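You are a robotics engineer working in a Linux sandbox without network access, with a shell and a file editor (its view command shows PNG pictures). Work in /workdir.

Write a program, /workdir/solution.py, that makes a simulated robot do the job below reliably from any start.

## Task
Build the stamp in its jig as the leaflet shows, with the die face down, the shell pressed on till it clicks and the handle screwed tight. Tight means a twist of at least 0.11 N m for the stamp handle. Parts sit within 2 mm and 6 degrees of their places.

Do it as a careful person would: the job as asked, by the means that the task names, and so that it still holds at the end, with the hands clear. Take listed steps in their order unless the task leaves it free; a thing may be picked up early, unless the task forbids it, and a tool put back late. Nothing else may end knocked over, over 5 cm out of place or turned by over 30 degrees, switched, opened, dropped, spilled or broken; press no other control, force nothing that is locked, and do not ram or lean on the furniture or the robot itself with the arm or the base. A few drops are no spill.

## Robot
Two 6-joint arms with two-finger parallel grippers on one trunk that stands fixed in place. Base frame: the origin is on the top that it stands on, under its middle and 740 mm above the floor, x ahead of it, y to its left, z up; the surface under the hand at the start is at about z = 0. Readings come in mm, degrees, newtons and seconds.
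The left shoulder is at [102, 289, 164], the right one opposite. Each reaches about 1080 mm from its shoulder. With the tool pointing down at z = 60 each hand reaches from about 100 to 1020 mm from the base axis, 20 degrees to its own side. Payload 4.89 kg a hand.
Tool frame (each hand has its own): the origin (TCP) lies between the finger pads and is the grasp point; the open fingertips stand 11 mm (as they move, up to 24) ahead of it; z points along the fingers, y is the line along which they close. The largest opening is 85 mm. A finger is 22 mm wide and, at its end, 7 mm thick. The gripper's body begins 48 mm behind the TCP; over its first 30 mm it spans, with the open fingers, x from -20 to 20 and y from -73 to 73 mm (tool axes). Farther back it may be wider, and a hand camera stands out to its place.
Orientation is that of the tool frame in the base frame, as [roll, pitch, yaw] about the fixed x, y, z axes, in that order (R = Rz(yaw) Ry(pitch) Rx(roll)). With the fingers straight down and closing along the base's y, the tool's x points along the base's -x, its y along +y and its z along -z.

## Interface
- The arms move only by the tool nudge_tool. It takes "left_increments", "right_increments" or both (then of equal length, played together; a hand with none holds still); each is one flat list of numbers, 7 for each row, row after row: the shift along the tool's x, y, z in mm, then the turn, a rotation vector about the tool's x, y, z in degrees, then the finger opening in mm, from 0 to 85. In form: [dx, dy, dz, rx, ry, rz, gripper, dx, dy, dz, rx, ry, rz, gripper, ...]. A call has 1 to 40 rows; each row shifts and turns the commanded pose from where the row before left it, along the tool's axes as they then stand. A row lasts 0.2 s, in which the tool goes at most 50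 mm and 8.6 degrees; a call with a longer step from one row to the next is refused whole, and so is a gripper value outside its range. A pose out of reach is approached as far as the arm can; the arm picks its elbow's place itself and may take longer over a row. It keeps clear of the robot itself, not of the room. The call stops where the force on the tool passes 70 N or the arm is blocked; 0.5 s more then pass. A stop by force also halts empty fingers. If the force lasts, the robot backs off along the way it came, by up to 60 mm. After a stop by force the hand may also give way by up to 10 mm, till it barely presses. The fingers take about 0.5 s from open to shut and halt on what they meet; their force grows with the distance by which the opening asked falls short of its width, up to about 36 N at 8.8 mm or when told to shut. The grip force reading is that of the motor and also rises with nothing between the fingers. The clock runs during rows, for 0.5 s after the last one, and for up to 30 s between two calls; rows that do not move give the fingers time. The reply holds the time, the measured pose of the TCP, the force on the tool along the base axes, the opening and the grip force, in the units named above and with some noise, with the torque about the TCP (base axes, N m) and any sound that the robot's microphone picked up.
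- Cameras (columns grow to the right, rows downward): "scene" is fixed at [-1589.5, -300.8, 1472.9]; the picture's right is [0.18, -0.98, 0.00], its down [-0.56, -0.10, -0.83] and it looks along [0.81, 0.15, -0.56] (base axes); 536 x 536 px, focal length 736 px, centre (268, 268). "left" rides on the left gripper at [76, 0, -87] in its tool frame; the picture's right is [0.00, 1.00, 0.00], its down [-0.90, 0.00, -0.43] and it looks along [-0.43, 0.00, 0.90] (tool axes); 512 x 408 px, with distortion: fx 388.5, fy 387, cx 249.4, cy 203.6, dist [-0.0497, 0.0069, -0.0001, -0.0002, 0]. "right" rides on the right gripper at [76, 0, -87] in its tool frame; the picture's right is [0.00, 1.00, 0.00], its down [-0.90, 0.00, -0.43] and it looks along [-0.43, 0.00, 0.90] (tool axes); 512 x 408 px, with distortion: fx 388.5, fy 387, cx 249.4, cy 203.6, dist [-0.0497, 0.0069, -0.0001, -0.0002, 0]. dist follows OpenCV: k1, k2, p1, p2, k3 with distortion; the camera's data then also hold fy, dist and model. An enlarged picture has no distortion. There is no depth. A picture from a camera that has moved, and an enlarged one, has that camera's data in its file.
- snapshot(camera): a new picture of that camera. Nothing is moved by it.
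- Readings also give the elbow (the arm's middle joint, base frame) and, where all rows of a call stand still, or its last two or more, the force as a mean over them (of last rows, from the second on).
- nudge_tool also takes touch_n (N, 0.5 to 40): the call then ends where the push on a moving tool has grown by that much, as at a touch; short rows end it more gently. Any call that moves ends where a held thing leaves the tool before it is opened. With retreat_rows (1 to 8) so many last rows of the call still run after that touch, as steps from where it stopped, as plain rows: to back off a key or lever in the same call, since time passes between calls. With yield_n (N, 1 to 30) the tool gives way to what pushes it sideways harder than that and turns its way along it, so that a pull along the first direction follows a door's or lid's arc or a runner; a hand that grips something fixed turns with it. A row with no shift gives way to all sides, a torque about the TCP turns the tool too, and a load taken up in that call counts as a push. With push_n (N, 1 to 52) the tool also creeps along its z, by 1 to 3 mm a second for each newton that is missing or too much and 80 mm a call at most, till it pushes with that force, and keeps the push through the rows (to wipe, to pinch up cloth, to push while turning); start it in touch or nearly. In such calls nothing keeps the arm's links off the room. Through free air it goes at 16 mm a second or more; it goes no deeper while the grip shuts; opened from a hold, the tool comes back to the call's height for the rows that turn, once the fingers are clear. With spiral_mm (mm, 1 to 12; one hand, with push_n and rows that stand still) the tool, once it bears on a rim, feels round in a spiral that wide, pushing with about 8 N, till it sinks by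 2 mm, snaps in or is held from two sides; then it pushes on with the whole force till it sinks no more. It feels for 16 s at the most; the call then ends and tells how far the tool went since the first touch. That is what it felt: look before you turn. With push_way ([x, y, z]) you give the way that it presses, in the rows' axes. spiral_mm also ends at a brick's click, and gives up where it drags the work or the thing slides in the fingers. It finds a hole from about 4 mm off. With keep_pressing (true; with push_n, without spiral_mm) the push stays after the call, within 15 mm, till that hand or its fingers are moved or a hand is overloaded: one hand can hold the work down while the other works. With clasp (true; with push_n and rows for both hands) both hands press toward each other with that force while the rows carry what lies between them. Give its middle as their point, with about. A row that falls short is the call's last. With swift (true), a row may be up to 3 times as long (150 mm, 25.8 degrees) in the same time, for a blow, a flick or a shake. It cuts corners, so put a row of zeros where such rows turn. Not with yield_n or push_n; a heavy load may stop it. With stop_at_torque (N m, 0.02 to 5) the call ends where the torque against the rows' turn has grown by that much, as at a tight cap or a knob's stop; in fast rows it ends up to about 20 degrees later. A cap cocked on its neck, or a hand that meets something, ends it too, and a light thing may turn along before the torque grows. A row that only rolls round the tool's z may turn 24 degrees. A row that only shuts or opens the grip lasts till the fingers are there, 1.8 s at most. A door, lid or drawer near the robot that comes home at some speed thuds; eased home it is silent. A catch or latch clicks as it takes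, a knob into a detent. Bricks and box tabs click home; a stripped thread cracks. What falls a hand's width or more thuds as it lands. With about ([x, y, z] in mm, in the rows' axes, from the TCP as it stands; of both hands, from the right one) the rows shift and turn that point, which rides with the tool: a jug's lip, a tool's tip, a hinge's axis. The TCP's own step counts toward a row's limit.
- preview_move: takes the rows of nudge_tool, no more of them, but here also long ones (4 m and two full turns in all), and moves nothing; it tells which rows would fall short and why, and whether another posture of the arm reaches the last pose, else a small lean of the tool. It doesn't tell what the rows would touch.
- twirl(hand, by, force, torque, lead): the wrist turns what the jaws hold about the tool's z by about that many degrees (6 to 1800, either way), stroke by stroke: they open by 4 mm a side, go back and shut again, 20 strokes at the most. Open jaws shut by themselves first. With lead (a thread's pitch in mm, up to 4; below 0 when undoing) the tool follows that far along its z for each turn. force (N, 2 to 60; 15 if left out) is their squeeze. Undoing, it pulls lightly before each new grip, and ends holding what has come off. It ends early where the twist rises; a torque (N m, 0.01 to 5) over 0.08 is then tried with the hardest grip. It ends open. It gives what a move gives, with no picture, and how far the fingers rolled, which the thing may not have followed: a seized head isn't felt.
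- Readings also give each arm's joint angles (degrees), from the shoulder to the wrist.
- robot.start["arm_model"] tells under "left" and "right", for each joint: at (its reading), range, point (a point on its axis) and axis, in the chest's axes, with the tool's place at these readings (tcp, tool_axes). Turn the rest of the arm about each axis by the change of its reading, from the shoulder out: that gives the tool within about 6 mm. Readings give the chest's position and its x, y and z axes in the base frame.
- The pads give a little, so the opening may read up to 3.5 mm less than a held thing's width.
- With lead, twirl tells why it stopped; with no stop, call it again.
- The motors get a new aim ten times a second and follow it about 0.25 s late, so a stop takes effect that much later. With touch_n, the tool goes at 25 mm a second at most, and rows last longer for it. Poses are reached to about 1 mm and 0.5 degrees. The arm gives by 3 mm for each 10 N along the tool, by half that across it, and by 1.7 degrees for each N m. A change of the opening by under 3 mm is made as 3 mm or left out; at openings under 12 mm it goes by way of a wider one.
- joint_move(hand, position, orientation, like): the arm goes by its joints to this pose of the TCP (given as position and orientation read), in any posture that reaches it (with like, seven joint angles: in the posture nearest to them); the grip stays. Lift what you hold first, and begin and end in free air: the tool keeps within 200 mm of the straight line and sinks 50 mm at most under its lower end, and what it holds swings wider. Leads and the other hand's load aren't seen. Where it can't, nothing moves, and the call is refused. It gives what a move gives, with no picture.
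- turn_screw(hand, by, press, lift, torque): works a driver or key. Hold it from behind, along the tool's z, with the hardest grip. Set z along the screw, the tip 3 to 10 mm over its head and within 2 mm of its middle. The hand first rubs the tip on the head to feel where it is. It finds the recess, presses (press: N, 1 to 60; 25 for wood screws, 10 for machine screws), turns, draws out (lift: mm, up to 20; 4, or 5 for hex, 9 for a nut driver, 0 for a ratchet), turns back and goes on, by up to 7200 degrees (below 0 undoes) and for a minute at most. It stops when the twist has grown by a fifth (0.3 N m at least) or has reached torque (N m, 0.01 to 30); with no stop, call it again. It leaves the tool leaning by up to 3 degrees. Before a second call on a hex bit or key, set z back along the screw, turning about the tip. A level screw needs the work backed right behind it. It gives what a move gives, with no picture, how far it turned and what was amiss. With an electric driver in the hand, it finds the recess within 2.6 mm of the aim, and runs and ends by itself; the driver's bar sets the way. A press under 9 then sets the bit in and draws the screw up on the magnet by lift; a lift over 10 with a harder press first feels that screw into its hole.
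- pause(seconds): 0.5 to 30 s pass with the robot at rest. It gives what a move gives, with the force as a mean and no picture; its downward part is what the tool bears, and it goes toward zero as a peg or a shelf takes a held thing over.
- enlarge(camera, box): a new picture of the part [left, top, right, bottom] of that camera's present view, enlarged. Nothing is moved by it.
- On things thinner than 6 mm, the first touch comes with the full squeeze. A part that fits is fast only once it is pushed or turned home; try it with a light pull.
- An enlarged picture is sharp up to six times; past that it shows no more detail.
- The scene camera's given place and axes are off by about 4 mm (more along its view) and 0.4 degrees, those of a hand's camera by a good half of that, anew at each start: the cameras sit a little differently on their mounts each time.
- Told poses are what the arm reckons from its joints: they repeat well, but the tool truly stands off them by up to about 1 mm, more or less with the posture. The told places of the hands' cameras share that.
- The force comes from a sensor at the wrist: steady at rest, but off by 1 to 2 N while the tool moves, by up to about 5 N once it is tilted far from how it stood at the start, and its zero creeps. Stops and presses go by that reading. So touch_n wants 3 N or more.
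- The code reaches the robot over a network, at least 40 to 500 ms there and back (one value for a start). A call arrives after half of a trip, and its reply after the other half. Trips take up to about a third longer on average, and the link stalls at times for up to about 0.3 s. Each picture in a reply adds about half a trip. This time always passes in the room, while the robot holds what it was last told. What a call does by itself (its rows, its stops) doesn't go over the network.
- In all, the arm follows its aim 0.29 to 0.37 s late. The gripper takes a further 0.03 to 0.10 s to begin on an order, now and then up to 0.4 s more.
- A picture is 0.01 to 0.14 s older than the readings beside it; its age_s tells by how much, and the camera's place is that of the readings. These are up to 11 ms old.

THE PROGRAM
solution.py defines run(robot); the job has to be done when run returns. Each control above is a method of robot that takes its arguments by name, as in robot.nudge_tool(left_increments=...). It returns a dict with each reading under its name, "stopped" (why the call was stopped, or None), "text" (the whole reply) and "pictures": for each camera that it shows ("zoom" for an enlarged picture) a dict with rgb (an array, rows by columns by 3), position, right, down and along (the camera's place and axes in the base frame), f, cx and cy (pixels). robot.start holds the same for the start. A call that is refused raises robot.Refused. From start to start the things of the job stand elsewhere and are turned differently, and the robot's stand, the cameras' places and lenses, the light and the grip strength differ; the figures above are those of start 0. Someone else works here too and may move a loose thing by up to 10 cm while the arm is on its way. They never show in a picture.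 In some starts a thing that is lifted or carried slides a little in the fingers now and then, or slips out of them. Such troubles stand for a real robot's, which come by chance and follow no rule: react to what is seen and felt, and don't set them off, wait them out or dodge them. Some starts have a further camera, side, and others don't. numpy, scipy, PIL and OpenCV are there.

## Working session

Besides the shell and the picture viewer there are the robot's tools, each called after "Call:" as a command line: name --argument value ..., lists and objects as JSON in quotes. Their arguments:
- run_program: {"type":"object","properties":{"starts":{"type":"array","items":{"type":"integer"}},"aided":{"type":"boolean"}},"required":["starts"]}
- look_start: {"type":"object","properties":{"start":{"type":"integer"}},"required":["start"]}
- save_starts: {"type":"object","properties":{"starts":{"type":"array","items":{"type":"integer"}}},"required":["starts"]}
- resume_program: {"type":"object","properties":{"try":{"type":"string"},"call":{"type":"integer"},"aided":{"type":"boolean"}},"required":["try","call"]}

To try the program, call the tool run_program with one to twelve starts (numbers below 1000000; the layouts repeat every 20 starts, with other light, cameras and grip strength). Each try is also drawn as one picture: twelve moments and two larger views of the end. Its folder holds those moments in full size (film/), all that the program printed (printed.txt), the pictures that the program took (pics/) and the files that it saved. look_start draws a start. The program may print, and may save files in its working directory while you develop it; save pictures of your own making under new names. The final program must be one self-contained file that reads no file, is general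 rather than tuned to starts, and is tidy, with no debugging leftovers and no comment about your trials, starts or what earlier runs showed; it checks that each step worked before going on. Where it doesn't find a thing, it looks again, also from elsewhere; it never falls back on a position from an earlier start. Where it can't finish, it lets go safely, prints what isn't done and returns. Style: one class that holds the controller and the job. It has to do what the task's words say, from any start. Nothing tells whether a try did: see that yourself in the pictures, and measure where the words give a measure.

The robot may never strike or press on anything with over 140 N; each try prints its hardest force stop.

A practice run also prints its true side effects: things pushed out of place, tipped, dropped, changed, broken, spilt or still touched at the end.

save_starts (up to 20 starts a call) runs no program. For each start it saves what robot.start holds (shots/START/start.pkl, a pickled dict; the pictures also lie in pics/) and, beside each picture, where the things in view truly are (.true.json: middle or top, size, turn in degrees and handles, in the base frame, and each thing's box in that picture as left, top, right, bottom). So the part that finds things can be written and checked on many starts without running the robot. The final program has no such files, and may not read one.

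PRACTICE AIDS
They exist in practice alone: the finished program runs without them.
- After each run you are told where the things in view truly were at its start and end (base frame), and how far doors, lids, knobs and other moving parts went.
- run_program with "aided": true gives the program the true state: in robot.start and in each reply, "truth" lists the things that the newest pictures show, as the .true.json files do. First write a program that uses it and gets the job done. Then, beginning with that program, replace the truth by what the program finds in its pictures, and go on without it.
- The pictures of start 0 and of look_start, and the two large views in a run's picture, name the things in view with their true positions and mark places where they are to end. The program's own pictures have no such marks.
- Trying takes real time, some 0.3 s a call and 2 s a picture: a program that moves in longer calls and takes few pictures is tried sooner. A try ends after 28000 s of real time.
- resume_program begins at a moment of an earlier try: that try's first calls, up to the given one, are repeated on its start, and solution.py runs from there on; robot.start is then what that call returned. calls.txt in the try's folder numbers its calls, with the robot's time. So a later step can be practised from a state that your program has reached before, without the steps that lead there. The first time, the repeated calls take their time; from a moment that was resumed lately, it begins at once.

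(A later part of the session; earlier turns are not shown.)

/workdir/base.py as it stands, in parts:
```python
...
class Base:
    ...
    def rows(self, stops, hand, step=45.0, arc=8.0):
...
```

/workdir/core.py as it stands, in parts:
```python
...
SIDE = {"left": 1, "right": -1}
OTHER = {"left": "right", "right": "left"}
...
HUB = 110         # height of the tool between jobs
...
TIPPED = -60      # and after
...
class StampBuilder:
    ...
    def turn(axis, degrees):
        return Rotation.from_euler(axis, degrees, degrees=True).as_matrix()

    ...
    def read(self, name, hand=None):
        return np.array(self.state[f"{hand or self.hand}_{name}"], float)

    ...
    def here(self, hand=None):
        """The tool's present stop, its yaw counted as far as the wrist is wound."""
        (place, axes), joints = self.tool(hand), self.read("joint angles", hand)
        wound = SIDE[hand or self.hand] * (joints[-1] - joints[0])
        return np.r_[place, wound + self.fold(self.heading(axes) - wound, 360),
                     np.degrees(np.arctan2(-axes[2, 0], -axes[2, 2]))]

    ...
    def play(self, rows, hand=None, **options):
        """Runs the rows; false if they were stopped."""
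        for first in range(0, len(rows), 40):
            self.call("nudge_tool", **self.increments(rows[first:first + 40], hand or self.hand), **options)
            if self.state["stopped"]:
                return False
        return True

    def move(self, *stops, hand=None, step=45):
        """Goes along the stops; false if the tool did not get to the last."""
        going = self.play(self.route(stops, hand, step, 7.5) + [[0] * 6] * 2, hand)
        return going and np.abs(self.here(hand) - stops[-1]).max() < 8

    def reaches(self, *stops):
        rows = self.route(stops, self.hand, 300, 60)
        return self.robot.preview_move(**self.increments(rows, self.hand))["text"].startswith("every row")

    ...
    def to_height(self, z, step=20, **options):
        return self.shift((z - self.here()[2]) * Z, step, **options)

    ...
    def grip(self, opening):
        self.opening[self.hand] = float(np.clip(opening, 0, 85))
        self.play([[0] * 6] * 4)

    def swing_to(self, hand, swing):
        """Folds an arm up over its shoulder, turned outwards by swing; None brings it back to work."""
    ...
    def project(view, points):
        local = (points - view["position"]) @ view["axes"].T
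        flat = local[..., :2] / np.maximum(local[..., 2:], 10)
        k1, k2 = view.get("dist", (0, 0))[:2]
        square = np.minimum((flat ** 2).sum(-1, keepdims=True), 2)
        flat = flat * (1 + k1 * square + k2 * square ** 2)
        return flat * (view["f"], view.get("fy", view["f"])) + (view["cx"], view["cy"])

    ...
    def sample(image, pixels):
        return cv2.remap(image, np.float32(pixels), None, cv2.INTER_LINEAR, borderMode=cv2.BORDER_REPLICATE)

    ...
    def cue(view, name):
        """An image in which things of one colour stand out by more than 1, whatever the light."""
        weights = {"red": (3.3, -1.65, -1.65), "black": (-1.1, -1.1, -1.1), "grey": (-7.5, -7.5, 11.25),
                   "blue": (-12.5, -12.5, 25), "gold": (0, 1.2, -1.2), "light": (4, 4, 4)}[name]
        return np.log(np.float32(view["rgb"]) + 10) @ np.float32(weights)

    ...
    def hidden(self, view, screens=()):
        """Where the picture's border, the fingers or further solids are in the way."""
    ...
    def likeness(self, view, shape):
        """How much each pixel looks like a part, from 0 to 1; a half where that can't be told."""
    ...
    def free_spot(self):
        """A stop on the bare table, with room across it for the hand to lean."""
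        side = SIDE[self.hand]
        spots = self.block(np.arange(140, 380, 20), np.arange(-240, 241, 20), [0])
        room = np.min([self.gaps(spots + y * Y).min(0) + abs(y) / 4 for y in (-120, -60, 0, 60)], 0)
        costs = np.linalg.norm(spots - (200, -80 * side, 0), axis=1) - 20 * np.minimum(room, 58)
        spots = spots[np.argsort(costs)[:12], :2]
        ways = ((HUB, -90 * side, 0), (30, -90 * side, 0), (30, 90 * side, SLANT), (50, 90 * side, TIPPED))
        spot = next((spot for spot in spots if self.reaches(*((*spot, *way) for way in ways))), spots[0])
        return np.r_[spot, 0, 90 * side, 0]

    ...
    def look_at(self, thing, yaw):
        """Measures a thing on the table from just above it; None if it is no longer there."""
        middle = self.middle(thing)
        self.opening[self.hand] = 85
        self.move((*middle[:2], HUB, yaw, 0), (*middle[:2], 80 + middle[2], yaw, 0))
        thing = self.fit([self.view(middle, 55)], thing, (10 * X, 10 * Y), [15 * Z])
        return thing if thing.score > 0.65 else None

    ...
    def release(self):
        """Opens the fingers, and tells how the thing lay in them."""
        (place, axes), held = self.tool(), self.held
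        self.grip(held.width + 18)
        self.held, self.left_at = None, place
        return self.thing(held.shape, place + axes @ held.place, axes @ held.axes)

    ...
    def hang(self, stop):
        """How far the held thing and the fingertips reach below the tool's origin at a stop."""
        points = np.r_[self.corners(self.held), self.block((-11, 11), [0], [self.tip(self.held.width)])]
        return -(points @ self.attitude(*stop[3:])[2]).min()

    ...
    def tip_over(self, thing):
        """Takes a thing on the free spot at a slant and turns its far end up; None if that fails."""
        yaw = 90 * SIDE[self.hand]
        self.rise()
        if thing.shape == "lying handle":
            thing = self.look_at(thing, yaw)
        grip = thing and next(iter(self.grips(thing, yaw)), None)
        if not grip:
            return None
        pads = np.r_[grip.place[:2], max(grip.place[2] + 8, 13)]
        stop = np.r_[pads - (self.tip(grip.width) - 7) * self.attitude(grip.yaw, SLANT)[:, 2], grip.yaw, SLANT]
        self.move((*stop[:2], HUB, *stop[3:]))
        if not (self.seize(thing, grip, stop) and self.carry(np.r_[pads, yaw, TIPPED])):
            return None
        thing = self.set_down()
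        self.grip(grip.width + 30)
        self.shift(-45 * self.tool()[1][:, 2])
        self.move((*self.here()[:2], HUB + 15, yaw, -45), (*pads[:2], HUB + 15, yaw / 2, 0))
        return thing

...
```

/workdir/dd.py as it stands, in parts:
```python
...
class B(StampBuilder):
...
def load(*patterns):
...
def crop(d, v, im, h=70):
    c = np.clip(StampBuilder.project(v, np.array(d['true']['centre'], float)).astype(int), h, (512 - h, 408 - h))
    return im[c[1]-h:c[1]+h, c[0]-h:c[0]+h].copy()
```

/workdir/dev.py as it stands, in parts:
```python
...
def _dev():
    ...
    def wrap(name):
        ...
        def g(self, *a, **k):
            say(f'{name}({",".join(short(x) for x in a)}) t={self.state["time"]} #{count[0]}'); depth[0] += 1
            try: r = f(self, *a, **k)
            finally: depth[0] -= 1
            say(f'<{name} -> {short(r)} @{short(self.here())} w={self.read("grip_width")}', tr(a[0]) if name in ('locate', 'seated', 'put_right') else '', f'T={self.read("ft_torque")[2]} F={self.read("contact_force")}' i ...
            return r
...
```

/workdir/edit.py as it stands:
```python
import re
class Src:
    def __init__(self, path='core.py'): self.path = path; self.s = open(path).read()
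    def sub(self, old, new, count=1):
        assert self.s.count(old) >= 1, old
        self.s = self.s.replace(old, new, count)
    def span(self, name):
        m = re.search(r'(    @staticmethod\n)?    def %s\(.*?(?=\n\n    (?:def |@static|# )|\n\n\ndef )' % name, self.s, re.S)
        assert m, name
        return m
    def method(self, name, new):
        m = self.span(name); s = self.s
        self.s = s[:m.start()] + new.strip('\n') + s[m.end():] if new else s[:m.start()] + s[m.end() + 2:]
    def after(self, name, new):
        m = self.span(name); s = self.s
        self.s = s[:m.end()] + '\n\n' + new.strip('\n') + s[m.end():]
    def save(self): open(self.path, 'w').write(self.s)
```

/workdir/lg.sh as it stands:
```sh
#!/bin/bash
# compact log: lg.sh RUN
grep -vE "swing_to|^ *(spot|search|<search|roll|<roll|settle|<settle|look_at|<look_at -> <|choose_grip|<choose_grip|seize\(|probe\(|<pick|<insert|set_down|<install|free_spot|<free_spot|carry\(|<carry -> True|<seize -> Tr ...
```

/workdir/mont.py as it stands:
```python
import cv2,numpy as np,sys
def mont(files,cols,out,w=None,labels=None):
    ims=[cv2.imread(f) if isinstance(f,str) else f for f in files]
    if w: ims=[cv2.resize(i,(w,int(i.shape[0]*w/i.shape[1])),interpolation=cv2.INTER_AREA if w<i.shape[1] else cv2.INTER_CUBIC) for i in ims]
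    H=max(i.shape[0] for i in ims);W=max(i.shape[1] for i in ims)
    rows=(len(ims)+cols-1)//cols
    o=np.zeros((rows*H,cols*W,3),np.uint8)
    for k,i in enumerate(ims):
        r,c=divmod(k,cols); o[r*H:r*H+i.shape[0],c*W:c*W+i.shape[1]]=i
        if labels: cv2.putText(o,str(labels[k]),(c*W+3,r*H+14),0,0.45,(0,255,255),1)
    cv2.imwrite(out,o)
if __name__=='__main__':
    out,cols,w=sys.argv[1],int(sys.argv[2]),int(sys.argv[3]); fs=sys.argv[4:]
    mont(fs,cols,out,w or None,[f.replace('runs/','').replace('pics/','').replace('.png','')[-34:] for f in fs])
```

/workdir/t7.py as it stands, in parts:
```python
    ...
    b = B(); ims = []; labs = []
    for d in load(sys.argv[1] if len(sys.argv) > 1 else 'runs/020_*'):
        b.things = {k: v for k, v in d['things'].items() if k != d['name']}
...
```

Call:
run_program --starts '[4,5,6,8,9,12]' --aided true

```text
start 4: the program ran to its end; ended at 1231 s after 650 calls; force stops 0; side effects: none; picture: runs/024_start4/film.png
truly, at the start (base frame, mm): stamp frame middle [230.0, 94.0, 8.0], turned 131.0 degrees; stamp die middle [418.0, -46.0, 5.0], turned -133.0 degrees; ink felt middle [202.0, 210.0, 5.0], turned -12.0 degrees; stamp shell middle [222.0, -88.0, 14.0], turned -59.0 degrees; stamp handle middle [322.0, -245.0, 14.0], turned 172.0 degrees; leaflet middle [626.0, 32.0, 133.0], turned -86.0 degrees
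truly, at the end (base frame, mm): stamp frame middle [340.0, 50.0, 20.0], turned 89.0 degrees; stamp die middle [340.0, 50.0, 17.0], turned 89.0 degrees; ink felt middle [340.0, 50.0, 27.0], turned -91.0 degrees; stamp shell middle [340.0, 50.0, 33.0], turned -91.0 degrees; stamp handle middle [340.0, 50.0, 66.0], turned 82.0 degrees; leaflet middle [626.0, 32.0, 133.0], turned -86.0 degrees
The stamp is built.

start 5: the program ran to its end; ended at 744 s after 376 calls; force stops 0; side effects: none; picture: runs/024_start5/film.png
truly, at the start (base frame, mm): stamp frame middle [128.0, 130.0, 8.0], turned -45.0 degrees; stamp die middle [174.0, 46.0, 5.0], turned -138.0 degrees; ink felt middle [336.0, 142.0, 5.0], turned 155.0 degrees; stamp shell middle [146.0, -47.0, 14.0], turned 97.0 degrees; stamp handle middle [325.0, -167.0, 14.0], turned 134.0 degrees; leaflet middle [607.0, -75.0, 133.0], turned -95.0 degrees; pack of photo paper middle [612.0, 557.0, 39.0], turned -93.0 degrees
truly, at the end (base frame, mm): stamp frame middle [291.0, 0.0, 20.0], turned -90.0 degrees; stamp die middle [261.0, 44.0, 20.0], turned 43.0 degrees; ink felt middle [336.0, 142.0, 5.0], turned 155.0 degrees; stamp shell middle [146.0, -47.0, 14.0], turned 97.0 degrees; stamp handle middle [325.0, -167.0, 14.0], turned 134.0 degrees; leaflet middle [607.0, -75.0, 133.0], turned -95.0 degrees
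Not done: die, felt, shell, handle (the die is nowhere to be seen).

start 6: the program ran to its end; ended at 1505 s after 681 calls; force stops 0; side effects: none; picture: runs/024_start6/film.png
truly, at the start (base frame, mm): stamp frame middle [270.0, -147.0, 8.0], turned 179.0 degrees; stamp die middle [377.0, 198.0, 5.0], turned -58.0 degrees; ink felt middle [131.0, 84.0, 5.0], turned -154.0 degrees; stamp shell middle [392.0, -59.0, 14.0], turned -168.0 degrees; stamp handle middle [381.0, -222.0, 14.0], turned 33.0 degrees; box of label rolls middle [650.0, -550.0, 31.0], turned -97.0 degrees; leaflet middle [592.0, -63.0, 133.0], turned -99.0 degrees
truly, at the end (base frame, mm): stamp frame middle [290.0, 0.0, 20.0], turned -91.0 degrees; stamp die middle [290.0, 0.0, 17.0], turned 89.0 degrees; ink felt middle [291.0, 1.0, 27.0], turned -91.0 degrees; stamp shell middle [290.0, 0.0, 33.0], turned 89.0 degrees; stamp handle middle [290.0, 0.0, 66.0], turned -99.0 degrees; leaflet middle [592.0, -63.0, 133.0], turned -99.0 degrees
The stamp is built.

start 8: the program ran to its end; ended at 1088 s after 618 calls; force stops 0; side effects: none; picture: runs/024_start8/film.png
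truly, at the start (base frame, mm): stamp frame middle [287.0, 76.0, 8.0], turned -22.0 degrees; stamp die middle [382.0, 69.0, 5.0], turned -30.0 degrees; ink felt middle [326.0, 143.0, 5.0], turned 154.0 degrees; stamp shell middle [466.0, 17.0, 14.0], turned 171.0 degrees; stamp handle middle [262.0, -160.0, 14.0], turned -12.0 degrees; leaflet middle [638.0, -168.0, 133.0], turned -90.0 degrees; pack of photo paper middle [662.0, 507.0, 39.0], turned -93.0 degrees; pack of photo paper middle [660.0, 510.0, 13.0], turned -86.0 degrees
truly, at the end (base frame, mm): stamp frame middle [340.0, -50.0, 20.0], turned 90.0 degrees; stamp die middle [340.0, -49.0, 17.0], turned -90.0 degrees; ink felt middle [340.0, -50.0, 27.0], turned 90.0 degrees; stamp shell middle [340.0, -50.0, 33.0], turned -90.0 degrees; stamp handle middle [340.0, -50.0, 66.0], turned -102.0 degrees; leaflet middle [638.0, -168.0, 133.0], turned -90.0 degrees
The stamp is built.

start 9: the program ran to its end; ended at 1260 s after 667 calls; force stops 0; side effects: none; picture: runs/024_start9/film.png
truly, at the start (base frame, mm): stamp frame middle [337.0, 129.0, 8.0], turned -83.0 degrees; stamp die middle [185.0, 45.0, 5.0], turned 167.0 degrees; ink felt middle [467.0, 110.0, 5.0], turned -78.0 degrees; stamp shell middle [370.0, -154.0, 14.0], turned -42.0 degrees; stamp handle middle [235.0, -47.0, 14.0], turned -82.0 degrees; leaflet middle [648.0, 33.0, 133.0], turned -90.0 degrees; box of label rolls middle [700.0, -550.0, 31.0], turned -97.0 degrees; pack of photo paper middle [662.0, 557.0, 39.0], turned -93.0 degrees; pack of photo paper middle [660.0, 560.0, 13.0], turned -86.0 degrees
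truly, at the end (base frame, mm): stamp frame middle [340.0, 0.0, 20.0], turned 89.0 degrees; stamp die middle [340.0, 0.0, 17.0], turned -91.0 degrees; ink felt middle [340.0, 0.0, 27.0], turned -91.0 degrees; stamp shell middle [340.0, 0.0, 33.0], turned 89.0 degrees; stamp handle middle [340.0, 0.0, 66.0], turned -158.0 degrees; leaflet middle [648.0, 33.0, 133.0], turned -90.0 degrees
The stamp is built.

start 12: the program ran to its end; ended at 1214 s after 676 calls; force stops 0; side effects: none; picture: runs/024_start12/film.png
truly, at the start (base frame, mm): stamp frame middle [288.0, 120.0, 8.0], turned -146.0 degrees; stamp die middle [291.0, 12.0, 5.0], turned -141.0 degrees; ink felt middle [394.0, -246.0, 5.0], turned -114.0 degrees; stamp shell middle [228.0, -190.0, 14.0], turned -145.0 degrees; stamp handle middle [420.0, -43.0, 14.0], turned -125.0 degrees; leaflet middle [647.0, -2.0, 133.0], turned -94.0 degrees
truly, at the end (base frame, mm): stamp frame middle [340.0, -100.0, 20.0], turned -91.0 degrees; stamp die middle [340.0, -100.0, 17.0], turned -91.0 degrees; ink felt middle [340.0, -100.0, 27.0], turned 89.0 degrees; stamp shell middle [340.0, -100.0, 33.0], turned -91.0 degrees; stamp handle middle [340.0, -100.0, 66.0], turned -154.0 degrees; leaflet middle [647.0, -2.0, 133.0], turned -94.0 degrees
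The stamp is built.
```

```bash
cd /workdir && ./lg.sh runs/024_start5 | sed -n '/install(die/,$p' | grep -vE "^pick|^pose|<carry" | head -40; for s in 4 6 8 9 12; do echo == $s; ./lg.sh runs/024_start$s 130 | grep -E "^(! |<seize|<look_at|<locate -> None|tip_over|<put_right.*t[1-9][0-9])" | grep -v "snap"; done; ls runs/024_start5/loc*jpg
```

```text
install(die) #135
DROP die at 11 row 6 of 9
<probe -> -1.76  
<seated -> False true [262,17,23] y-90.0 t41 
locate(die,[256.2,14.4,61.2]) #150
<locate -> <die [270.8,16.9,21.4] score=0.41 yaw=-81.2 tilt=77> true [262,17,23] y-90.0 t41 
<set_down -> <die [199.3,105.7,9.1] yaw=-171.6 tilt=77>  
tip_over(<die [199.3,105.7,9.1] yaw=-171.6 tilt=77>) #177
! #185 stopped in row 7 (right hand): the arm was blocked (forearm on something outside); the commanded pose is now t  [199.9, 112.1, 26.7] F [-2.0, 0
<set_down -> <die [200,129.9,13.1] yaw=-178.5 tilt=9>  
<tip_over -> <die [200,129.9,13.1] yaw=-178.5 tilt=9>  
<put_right -> None true [200,134,14] y180.0 t90 
<look_at -> None  
locate(die,[200,129.1,4.8]) #193
<locate -> <die [200.1,140.5,13.2] score=0.61 yaw=76.3 tilt=89> true [200,134,14] y180.0 t90 
<set_down -> <die [200.1,114.5,13] yaw=-104.3 tilt=89>  
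tip_over(<die [200.1,114.5,13] yaw=-104.3 tilt=89>) #218
! #226 stopped in row 8 (right hand): the arm was blocked (forearm on something outside); the commanded pose is now t  [200.6, 120.1, 37.2] F [-1.9, 0
<set_down -> <die [200.7,135.4,23.5] yaw=-177.8 tilt=4>  
<tip_over -> <die [200.7,135.4,23.5] yaw=-177.8 tilt=4>  
<put_right -> None true [201,135,5] y-1.0 t0 
DROP die at 46 row 10 of 16
<probe -> -2.26  
<seated -> False true [261,44,20] y43.0 t20 
locate(die,[269,33.6,61.2]) #244
<locate -> None true [261,44,20] y43.0 t20 
locate(die,[290.9,0.66,0,-89.3,0]) #296
<locate -> None true [261,44,20] y43.0 t20 
locate(die,[290.5,0.24,0,-89.9,0]) #360
<locate -> None true [261,44,20] y43.0 t20 
cpu 57.720957629 {'right': array([290.58348174,   0.41624634,  90.30827648]), 'left': array([2.90259155e+02, 3.88242066e-03, 8.97223865e+01])}
== 4
<locate -> None true [269,78,8] y110.0 t0 
tip_over(<die [180.1,66.3,5.1] yaw=176 tilt=46>) #181
<put_right -> None true [179,88,14] y0.0 t90 
<look_at -> None  
tip_over(<die [180.1,73.8,13.6] yaw=176.1 tilt=93>) #224
! #232 stopped in row 9 (right hand): the arm was blocked (forearm on something outside); the commanded pose is now t  [179.9, 81.
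tip_over(<lying handle [200.8,81.1,11.5] yaw=90>) #439
<look_at -> None  
<put_right -> None true [200,67,14] y-21.0 t85 
tip_over(<handle [200.3,37.2,11.7] yaw=-85.3 tilt=86>) #469
tip_over(<handle [200.4,38.4,27.5] yaw=-97 tilt=105>) #517
== 6
<seize -> False  
tip_over(<lying handle [179.4,79.9,-0.4] yaw=90.7>) #486
tip_over(<handle [180.6,40,27.3] yaw=-93.6 tilt=105>) #536
== 8
<seize -> False  
tip_over(<lying handle [200.2,80,-0] yaw=90.5>) #437
tip_over(<handle [199.5,37.9,12.3] yaw=-84.9 tilt=86>) #487
== 9
tip_over(<die [199.8,98.2,8.8] yaw=-179.3 tilt=165>) #220
! #228 stopped in row 10 (right hand): the arm was blocked (forearm on something outside); the commanded pose is now   [198.7, 99.
! #417 stopped in row 3 (right hand): the held thing left the tool; the commanded pose is now the measured one  [340.6, 1.1, 67.0]
tip_over(<lying handle [200.7,79.8,-0.1] yaw=89.6>) #433
tip_over(<handle [200.3,75.2,55.7] yaw=-178.9 tilt=170>) #483
<put_right -> None true [203,84,14] y178.0 t85 
tip_over(<handle [200.2,37.3,12.8] yaw=90.2 tilt=85>) #521
== 12
! #177 stopped in row 10 (right hand): the held thing left the tool; the commanded pose is now the measured one  [200.7, 80.2, 41.
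! #245 stopped in row 8 (right hand): the held thing left the tool; the commanded pose is now the measured one  [282.6, -32.0, 59.
! #270 stopped in row 5 (right hand): the held thing left the tool; the commanded pose is now the measured one  [247.5, 9.7, 46.2]
tip_over(<lying handle [199.7,81.1,15.2] yaw=90.1>) #480
<look_at -> None  
<put_right -> None true [200,63,14] y-17.0 t85 
tip_over(<handle [199.9,38.5,11.8] yaw=-44.3 tilt=85>) #509
tip_over(<handle [199.8,36.9,13.5] yaw=-79.2 tilt=87>) #557
runs/024_start5/loc061.jpg
runs/024_start5/loc103.jpg
runs/024_start5/loc166.jpg
runs/024_start5/loc207.jpg
runs/024_start5/loc260.jpg
runs/024_start5/loc311.jpg
runs/024_start5/loc375.jpg
```

```bash
cd /workdir && f() { grep -B$3 -A$4 -E "$2" runs/024_start$1/log.txt | grep -v swing | sed -e 's/^ *//' -e 's/shape=//g' -e 's/place=//g' -e 's/nudge_tool //' -e 's/the commanded pose[^[]*//' | cut -c1-170; echo; }; f 12 "! nudge_tool #(177|245|270)" 3 2; f 12 "tip_over\(<shape=lying" 6 0; f 4 "tip_over\(<shape=lying" 6 0;  f 6 "<seize -> False" 4 0; f 8 "<seize -> False" 4 0; python3 - <<'E'
from dd import *
b=B(); ims=[]
for d in load('runs/024_start5')[2:]:
    b.things=d['things']
    if d['true']['tilt'] in (41,20):
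        for v in d['views']: ims.append(crop(d,v,v['rgb'][...,::-1],90))
        for v in d['views']: ims.append(crop(d,v,cv2.cvtColor(np.uint8(255*b.likeness(v,'die')),8),90))
mont(ims,5,'/tmp/m.png',260)
E
```

```text
free_spot() t=296.6 #174
<free_spot -> [200,80,0,-90,0] @[318.7,-47.4,34.8,-43.8,-0.1] w=49.2  
carry([200,80,0,-90,0]) t=296.6 #175
! #177 stopped in row 10 (right hand): the held thing left the tool; [200.7, 80.2, 41.9] F [-0.3, 0.0, 1.0] w 37.2 
<carry -> False @[200.8,80.1,41.9,-89.9,0.1] w=67.2  
<put_right -> None @[200.8,80.1,41.9,-89.9,0.1] w=67.2 true [204,69,5] y179.0 t0 
--
<pick -> True @[199.7,67.1,24.8,-89.8,-0.3] w=48.0  
insert(die) t=410.1 #243
carry([339.7,-99.7,0,0.21,0]) t=410.1 #243
! #245 stopped in row 8 (right hand): the held thing left the tool; [282.6, -32.0, 59.9] F [0.0, 0.4, 1.0] w 38.0 
<carry -> False @[282.5,-32.1,59.9,-36.8,-0.3] w=66.0  
<insert -> None @[282.5,-32.1,59.9,-36.8,-0.3] w=66.0  
--
<pick -> True @[247.6,9.5,25.8,-59.5,-0.2] w=48.0  
insert(die) t=449.1 #269
carry([340.5,-99.7,0,0.21,0]) t=449.1 #269
! #270 stopped in row 5 (right hand): the held thing left the tool; [247.5, 9.7, 46.2] F [-0.2, -0.2, 0.3] w 37.6 
<carry -> False @[247.5,9.7,46.1,-59.5,-0.2] w=65.6  
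<insert -> None @[247.5,9.7,46.1,-59.5,-0.2] w=65.6  

<free_spot -> [200,80,0,-90,0] @[433.9,-46.5,30.6,-13.5,0.2] w=29.2  
carry([200,80,0,90,0]) t=793.5 #476
<carry -> True @[199.5,80.2,45.8,90.2,0.2] w=24.4  
set_down() t=799.4 #478
! #479 stopped in row 3 (right hand): the force on the tool changed by as much as was asked; [199.7, 80.3, 45.8] F [0.1, 0.5, 1.6] w 24.4 
<set_down -> <lying handle [199.7,81.1,15.2] yaw=90.1> @[199.7,80.3,45.8,90.1,0.2] w=48.4  
tip_over(<lying handle [199.7,81.1,15.2] yaw=90.1>) t=802.2 #480

<free_spot -> [200,80,0,-90,0] @[326.4,-259.2,30.9,-76.1,-0.1] w=29.1  
carry([200,80,0,90,0]) t=768.9 #435
<carry -> True @[200.9,81.1,45.8,90,0] w=29.1  
set_down() t=776.7 #437
! #438 stopped in row 4 (right hand): the force on the tool changed by as much as was asked; [200.9, 81.1, 42.4] F [0.6, 0.6, 0.7] w 29.1 
<set_down -> <lying handle [200.8,81.1,11.5] yaw=90> @[200.9,81,42.3,90,0] w=49.3  
tip_over(<lying handle [200.8,81.1,11.5] yaw=90>) t=780.0 #439

look_at(<frame [270.9,-148.2,0] score=0.87 yaw=-0.95>,89) t=88.1 #40
fit <frame [270.8,-147.7,0] score=0.85 yaw=-0.93> from [270.9,-148.2,0] true [270,-147,8] y179.0 t0 #42
<look_at -> <frame [270.8,-147.7,0] score=0.85 yaw=-0.93> @[270.5,-147.9,87.3,88.9,-0] w=85.2  
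seize(<frame [270.8,-147.7,0] score=0.85 yaw=-0.93>,<[270.8,-147.7,9.3] yaw=89.1 width=54.2 opening=70.2 proper=True cost=-18.3>,[270.8,-147.7,29.3,89.1,0]) t=92.6 #42
<seize -> False @[270.9,-147.5,29.5,88.8,0.3] w=72.0  

look_at(<die [198.6,79.7,0] yaw=163.1>,73.1) t=297.9 #180
fit <die [203.5,75.5,0] score=0.98 yaw=-176.7> from [198.6,79.7,0] true [203,76,5] y-177.0 t0 #182
<look_at -> <die [203.5,75.5,0] score=0.98 yaw=-176.7> @[197.9,79.8,84.8,73.3,-0.1] w=85.2  
seize(<die [203.5,75.5,0] score=0.98 yaw=-176.7>,<[203.5,75.5,4.3] yaw=93.3 width=48 opening=64 proper=True cost=-18.2>,[203.5,75.5,25.4,93.3,0]) t=301.2 #182
<seize -> False @[203.7,75.3,25.2,93.2,-0.2] w=66.0  
```

View /tmp/m.png

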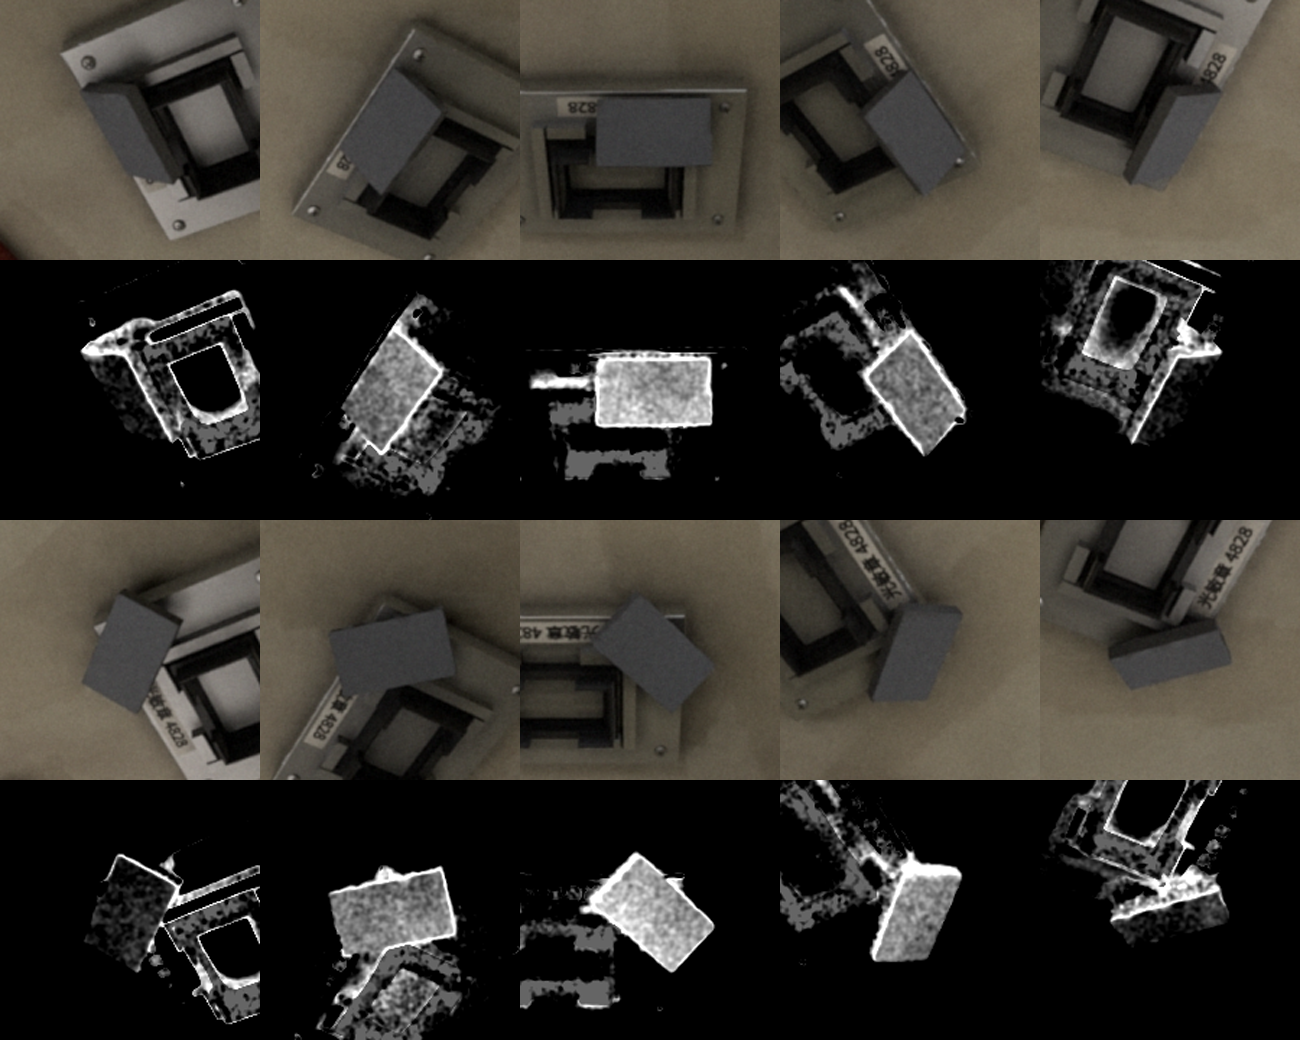

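```bash
cd /workdir && cat > t9.py <<'E'
from dd import *
b=B(); rows={'die':[], 'jig':[], 'table':[], 'frame':[], 'side':[]}
for d in load('runs/024_*','runs/023_*','runs/020_*'):
    t=d['truth'].get('stamp die')
    x,y,yaw=d['jig']; A=b.turn('z',yaw)
    for v in d['views']:
        cues=[b.cue(v,n) for n in ('black','blue')]; im=np.dstack([cv2.GaussianBlur(c-np.median(c),(0,0),2) for c in cues]); hid=b.hidden(v)
        def add(k,P):
            px=b.project(v,np.array(P,float)); ok=b.sample(hid,[px])[0]==0
            rows[k]+=list(b.sample(im,[px])[0][ok])
        if d['name']=='die' and t['tilt']<45: add('die',[np.array(t['centre'])+(0,0,4)])
        if d['name']=='die' and np.hypot(t['centre'][0]-x,t['centre'][1]-y)<25 or np.hypot(d['true']['centre'][0]-x,d['true']['centre'][1]-y)>95:
            add('jig',np.array([(a*48,c,12) for a in (1,-1) for c in (-18,0,18)])@A.T+(x,y,0))
W=np.full((600,900,3),255,np.uint8)
for k,c in (('jig',(255,0,0)),('die',(0,0,255))):
    for dk,bl in rows[k]: cv2.circle(W,(int(300+dk*100),int(500-bl*50)),2,c,-1)
for g in range(-3,7): cv2.line(W,(300+g*100,0),(300+g*100,600),(200,200,200)); cv2.putText(W,str(g),(302+g*100,595),0,.5,(0,0,0))
for g in range(-1,10): cv2.line(W,(0,500-g*50),(900,500-g*50),(200,200,200)); cv2.putText(W,str(g),(2,498-g*50),0,.5,(0,0,0))
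cv2.imwrite('/tmp/m.png',W)
E
python3 t9.py
```

```text
(no output)
```

View /tmp/m.png

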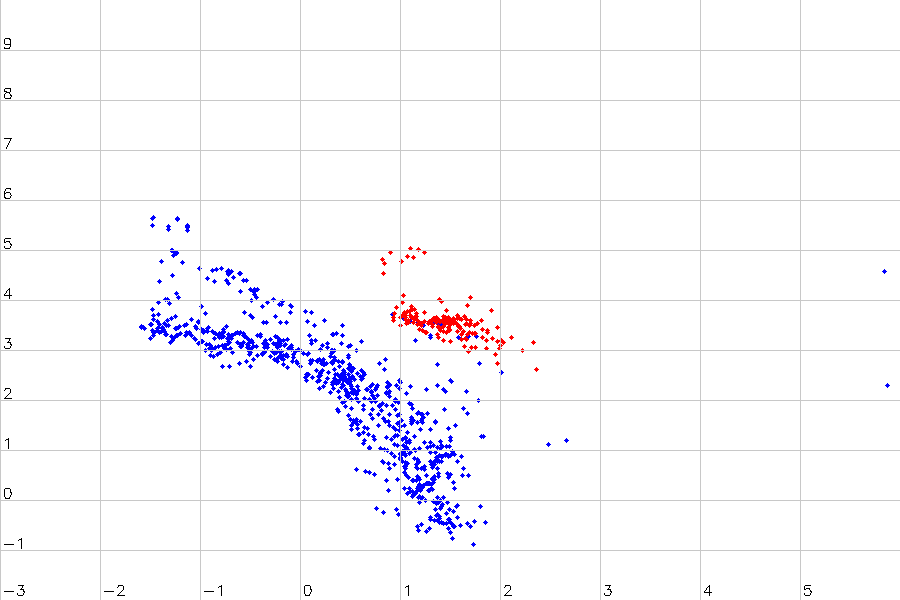

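```bash
cd /workdir && python3 - <<'EOF'
from edit import Src
S = Src()
S.sub('np.min([(blue - 1.5) / 2, (dark - 0.8) / 0.6, 2 - red], 0)', 'np.min([(blue + 1.5 * dark - 3.8) / 1.2, blue - 0.8, 2 - red], 0)')
S.method('set_down', '''
    def set_down(self):
        """Lowers the held thing till it is borne, and lets go."""
        stop = self.here()
        low = max(self.hang(stop) - 4, LEANING if stop[4] < -30 else 0)
        for _ in range(2):
            if self.here()[2] > low + 7:
                self.to_height(low, 2, touch_n=4)
        return self.release()
''')
S.sub('''TIPPED = -60      # and after''', '''TIPPED = -55      # and after
LEANING = 30      # least height of the tipped tool at which the arm clears the table''')
S.sub('SLANT = 25 ', 'SLANT = 30 ')
S.save()
EOF
export OMP_NUM_THREADS=1 OPENBLAS_NUM_THREADS=1; python3 t8.py die 'runs/024_*' 'runs/023_*' 'runs/020_*' | cut -c1-70 | grep -E "BAD|bad|024.5"
cat > exp3.py <<'EOF'


def run(robot):
    b = StampBuilder(robot)
    for hand in SIDE: b.move((*b.here(hand)[:2], 400, 0, 0), hand=hand)
    for hand in ('right', 'left'):
        b.swing_to(OTHER[hand], 90); b.swing_to(hand, None); b.hand = hand; s = SIDE[hand]
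        b.grip(40)
        for x, y in SPOTS:
            for pitch in (35, 40, -55, -60):
                stop = (x, -s * y, 70, 90 * s, pitch)
                if not b.reaches((x, -s * y, 140, 90 * s, 0), stop): print(hand, x, y, pitch, 'unreachable'); continue
                b.move((x, -s * y, 140, 90 * s, pitch), stop)
                b.to_height(15, 1.5, touch_n=3)
                tip = b.tip(40) * np.cos(np.radians(pitch)) + 11 * abs(np.sin(np.radians(pitch)))
                print(hand, x, y, pitch, 'z', b.here()[2].round(1), 'tips', round(tip, 1), str(b.state['stopped'])[28:90], b.read('joint angles'))
                b.to_height(140)
        b.move((320, 0, 300, 0, 0))
EOF
(cat core.py; echo "SPOTS = ((140, 80), (200, 80), (200, 120))"; cat exp3.py) > solution.py; python3 - <<'E'
import json,glob
for s in range(20):
    T={}
    for f in glob.glob(f'/workdir/shots/{s}/pics/*.true.json'):
        for t in json.load(open(f))['things']: T[t['name']]=t
    P=[t['centre'][:2] for n,t in T.items() if 'stamp' in n or 'felt' in n]
    if len(P)==5 and min(p[0] for p in P)>225: print(s,P)
E
```

```text
    024.5:166  die     s 0.54/0.54 err [0 1 0] tilt 43/41 []
    024.5:207  die     s 0.62/0.62 err [ 0  1 -1] tilt 88/90 []
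    024.5:260  die     s 0.59/0.59 err [ 1  0 -1] tilt 20/20 []
BAD 024.9:209  die     s 0.49/0.49 err [ 1  0 -2] tilt 168/180 []
BAD 023.8:310  die     s 0.45/0.45 err [ 0 -1  3] tilt 16/0 []
BAD 023.9:256  die     s 0.53/0.59 err [ 0  0 -1] tilt 165/180 []
BAD 023.9:316  die     s 0.38/0.40 err [-1  0  7] tilt 167/180 []
BAD 020.4:3    die     s 0.43/0.43 err [-1  3 -6] tilt 30/49 []
5 bad of 40
7 [[293.0, -92.0], [313.0, 197.0], [437.0, 344.0], [404.0, 208.0], [362.0, -110.0]]
8 [[287.0, 76.0], [382.0, 69.0], [326.0, 143.0], [466.0, 17.0], [262.0, -160.0]]
12 [[288.0, 120.0], [291.0, 12.0], [394.0, -246.0], [228.0, -190.0], [420.0, -43.0]]
14 [[470.0, 98.0], [238.0, 66.0], [243.0, 304.0], [471.0, -72.0], [307.0, -117.0]]
18 [[266.0, 71.0], [363.0, 229.0], [395.0, -126.0], [419.0, -268.0], [239.0, -133.0]]
```

Call:
run_program --starts '[8]'

```text
start 8: the program ran to its end; ended at 339 s after 105 calls; force stops 0; side effects: none; picture: runs/025_start8/film.png
truly, at the start (base frame, mm): stamp frame middle [287.0, 76.0, 8.0], turned -22.0 degrees; stamp die middle [382.0, 69.0, 5.0], turned -30.0 degrees; ink felt middle [326.0, 143.0, 5.0], turned 154.0 degrees; stamp shell middle [466.0, 17.0, 14.0], turned 171.0 degrees; stamp handle middle [262.0, -160.0, 14.0], turned -12.0 degrees; leaflet middle [638.0, -168.0, 133.0], turned -90.0 degrees; pack of photo paper middle [662.0, 507.0, 39.0], turned -93.0 degrees; pack of photo paper middle [660.0, 510.0, 13.0], turned -86.0 degrees
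truly, at the end (base frame, mm): stamp frame middle [287.0, 76.0, 8.0], turned -22.0 degrees; stamp die middle [382.0, 69.0, 5.0], turned -30.0 degrees; ink felt middle [326.0, 143.0, 5.0], turned 154.0 degrees; stamp shell middle [466.0, 17.0, 14.0], turned 171.0 degrees; stamp handle middle [262.0, -160.0, 14.0], turned -12.0 degrees; leaflet middle [638.0, -168.0, 133.0], turned -90.0 degrees
orce on the tool changed by as much as was asked; the [ 66.6  37.8   0.   87.9  88.2 105.  161.3]
right 200 80 -55 z 21.8 tips 21.8 d): the force on the tool changed by as much as was asked; the [ 41.7  41.9   0.  145.6 231.2  52.7 147.7]
right 200 80 -60 z 22.2 tips 20.7 d): the arm was blocked (forearm on something outside); the co [ 39.4  47.6   0.  145.5 240.9  47.9 148.7]
right 200 120 35 z 24.9 tips 24.5 d): the force on the tool changed by as much as was asked; the [ 67.2  39.3   0.   84.   90.6 102.8 161. ]
right 200 120 40 z 43.1 tips 24.1  [ 67.8  40.8   0.   79.   82.3 104.2 162.7]
right 200 120 -55 z 22.2 tips 21.8 d): the force on the tool changed by as much as was asked; the [ 46.8  41.6   0.  139.3 226.7  55.9 151.7]
right 200 120 -60 z 39.0 tips 20.7 d): the arm was blocked (forearm on something outside); the co [ 44.6  43.4   0.  141.4 235.6  52.1 153.1]
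left 140 80 35 z 24.7 tips 24.5 ): the force on the tool changed by as much as was asked; the  [ 70.7  33.7   0.   94.   94.  101.  164. ]
left 140 80 40 z 24.3 tips 24.1 ): the force on the tool changed by as much as was asked; the  [ 71.4  36.7   0.   89.6  88.  101.9 165.5]
left 140 80 -55 z 22.0 tips 21.8 ): the force on the tool changed by as much as was asked; the  [ 49.8  43.8   0.  147.7 239.2  58.  154.2]
left 140 80 -60 z 36.7 tips 20.7 ): the arm was blocked (forearm on something outside); the com [ 48.2  45.8   0.  148.5 246.1  54.8 155.7]
left 200 80 35 z 24.6 tips 24.5 ): the force on the tool changed by as much as was asked; the  [ 65.7  34.7   0.   92.4  94.5 103.6 159.8]
left 200 80 40 z 24.4 tips 24.1 ): the force on the tool changed by as much as was asked; the  [ 66.3  37.6   0.   88.2  88.3 104.7 161.4]
left 200 80 -55 z 21.7 tips 21.8 ): the force on the tool changed by as much as was asked; the  [ 41.7  41.8   0.  145.5 230.7  52.2 147.1]
left 200 80 -60 z 21.3 tips 20.7 ): the arm was blocked (forearm on something outside); the com [ 39.4  47.7   0.  145.5 240.8  47.9 148.7]
left 200 120 35 z 24.9 tips 24.5 ): the force on the tool changed by as much as was asked; the  [ 67.3  39.5   0.   83.8  90.3 102.8 160.8]
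left 200 120 40 z 43.1 tips 24.1  [ 67.8  40.9   0.   78.9  82.2 104.  162.8]
left 200 120 -55 z 22.1 tips 21.8 ): the force on the tool changed by as much as was asked; the  [ 46.6  41.6   0.  139.3 226.7  55.7 151.4]
left 200 120 -60 z 28.0 tips 20.7 ): the arm was blocked (forearm on something outside); the com [ 44.8  46.    0.  139.4 236.8  51.9 153.5]
```

```bash
cd /workdir && cut -c1-42,62-150 runs/025_start8/printed.txt | head -6
```

```text
right 140 80 35 z 24.9 tips 24.5 d): the fanged by as much as was asked; the [ 70.9  33.6   0.   94.2  94.2 100.9 164. ]
right 140 80 40 z 24.2 tips 24.1 d): the fanged by as much as was asked; the [ 71.4  36.7   0.   89.7  88.1 102.  165.4]
right 140 80 -55 z 21.8 tips 21.8 d): the hanged by as much as was asked; the [ 50.2  43.5   0.  147.6 238.7  58.7 154.8]
right 140 80 -60 z 25.7 tips 20.7 d): the rearm on something outside); the co [ 47.8  48.7   0.  147.9 248.4  54.3 155.2]
right 200 80 35 z 25.0 tips 24.5 d): the fanged by as much as was asked; the [ 65.7  34.6   0.   92.5  94.8 103.6 160. ]
right 200 80 40 z 24.5 tips 24.1 d): the fanged by as much as was asked; the [ 66.6  37.8   0.   87.9  88.2 105.  161.3]
```

```bash
cd /workdir && python3 - <<'EOF'
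from edit import Src
S = Src()
S.method('set_down', '''
    def set_down(self):
        """Lowers the held thing till it is borne, and lets go."""
        low = self.hang(self.here())
        for _ in range(2):
            if self.here()[2] > low + 3:
                self.to_height(low - 4, 2, touch_n=4)
        return self.release()
''')
S.sub('''TIPPED = -55      # and after
LEANING = 30      # least height of the tipped tool at which the arm clears the table''', '''TIPPED = -50      # and after''')
S.sub('SLANT = 30 ', 'SLANT = 35 ')
S.sub('for y in (-120, -60, 0, 60)]', 'for y in range(-120, 121, 40)]')
S.sub('max(grip.place[2] + 8, 13)', 'max(grip.place[2] + 8, 13.5)')
S.sub('''        if thing.shape == "lying handle":
            thing = self.look_at(thing, yaw)
''', '''        if thing.shape == "lying handle":
            thing = self.look_at(self.thing(thing.shape, thing.place * (1, 1, 0), thing.axes), yaw)
''')
S.sub('(*self.here()[:2], HUB + 15, yaw, -45)', '(*self.here()[:2], HUB + 15, yaw, TIPPED + 15)')
S.save()
EOF
cat >> drop2.py <<'EOF'
EOF
sed -i "s/            finally: depth\[0\] -= 1/            finally: depth[0] -= 1\n            if name == 'carry' and r and 'handle' in self.held.shape and truth: self.robot.snapshot(camera=self.hand); say('HELD', tr('handle'))/" dev.py
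(cat core.py; echo "SEED = 1; DROPS = dict(frame=2, die=2, felt=2, shell=2, handle=1)"; cat drop2.py dev.py) > solution.py
```

```text
(no output)
```

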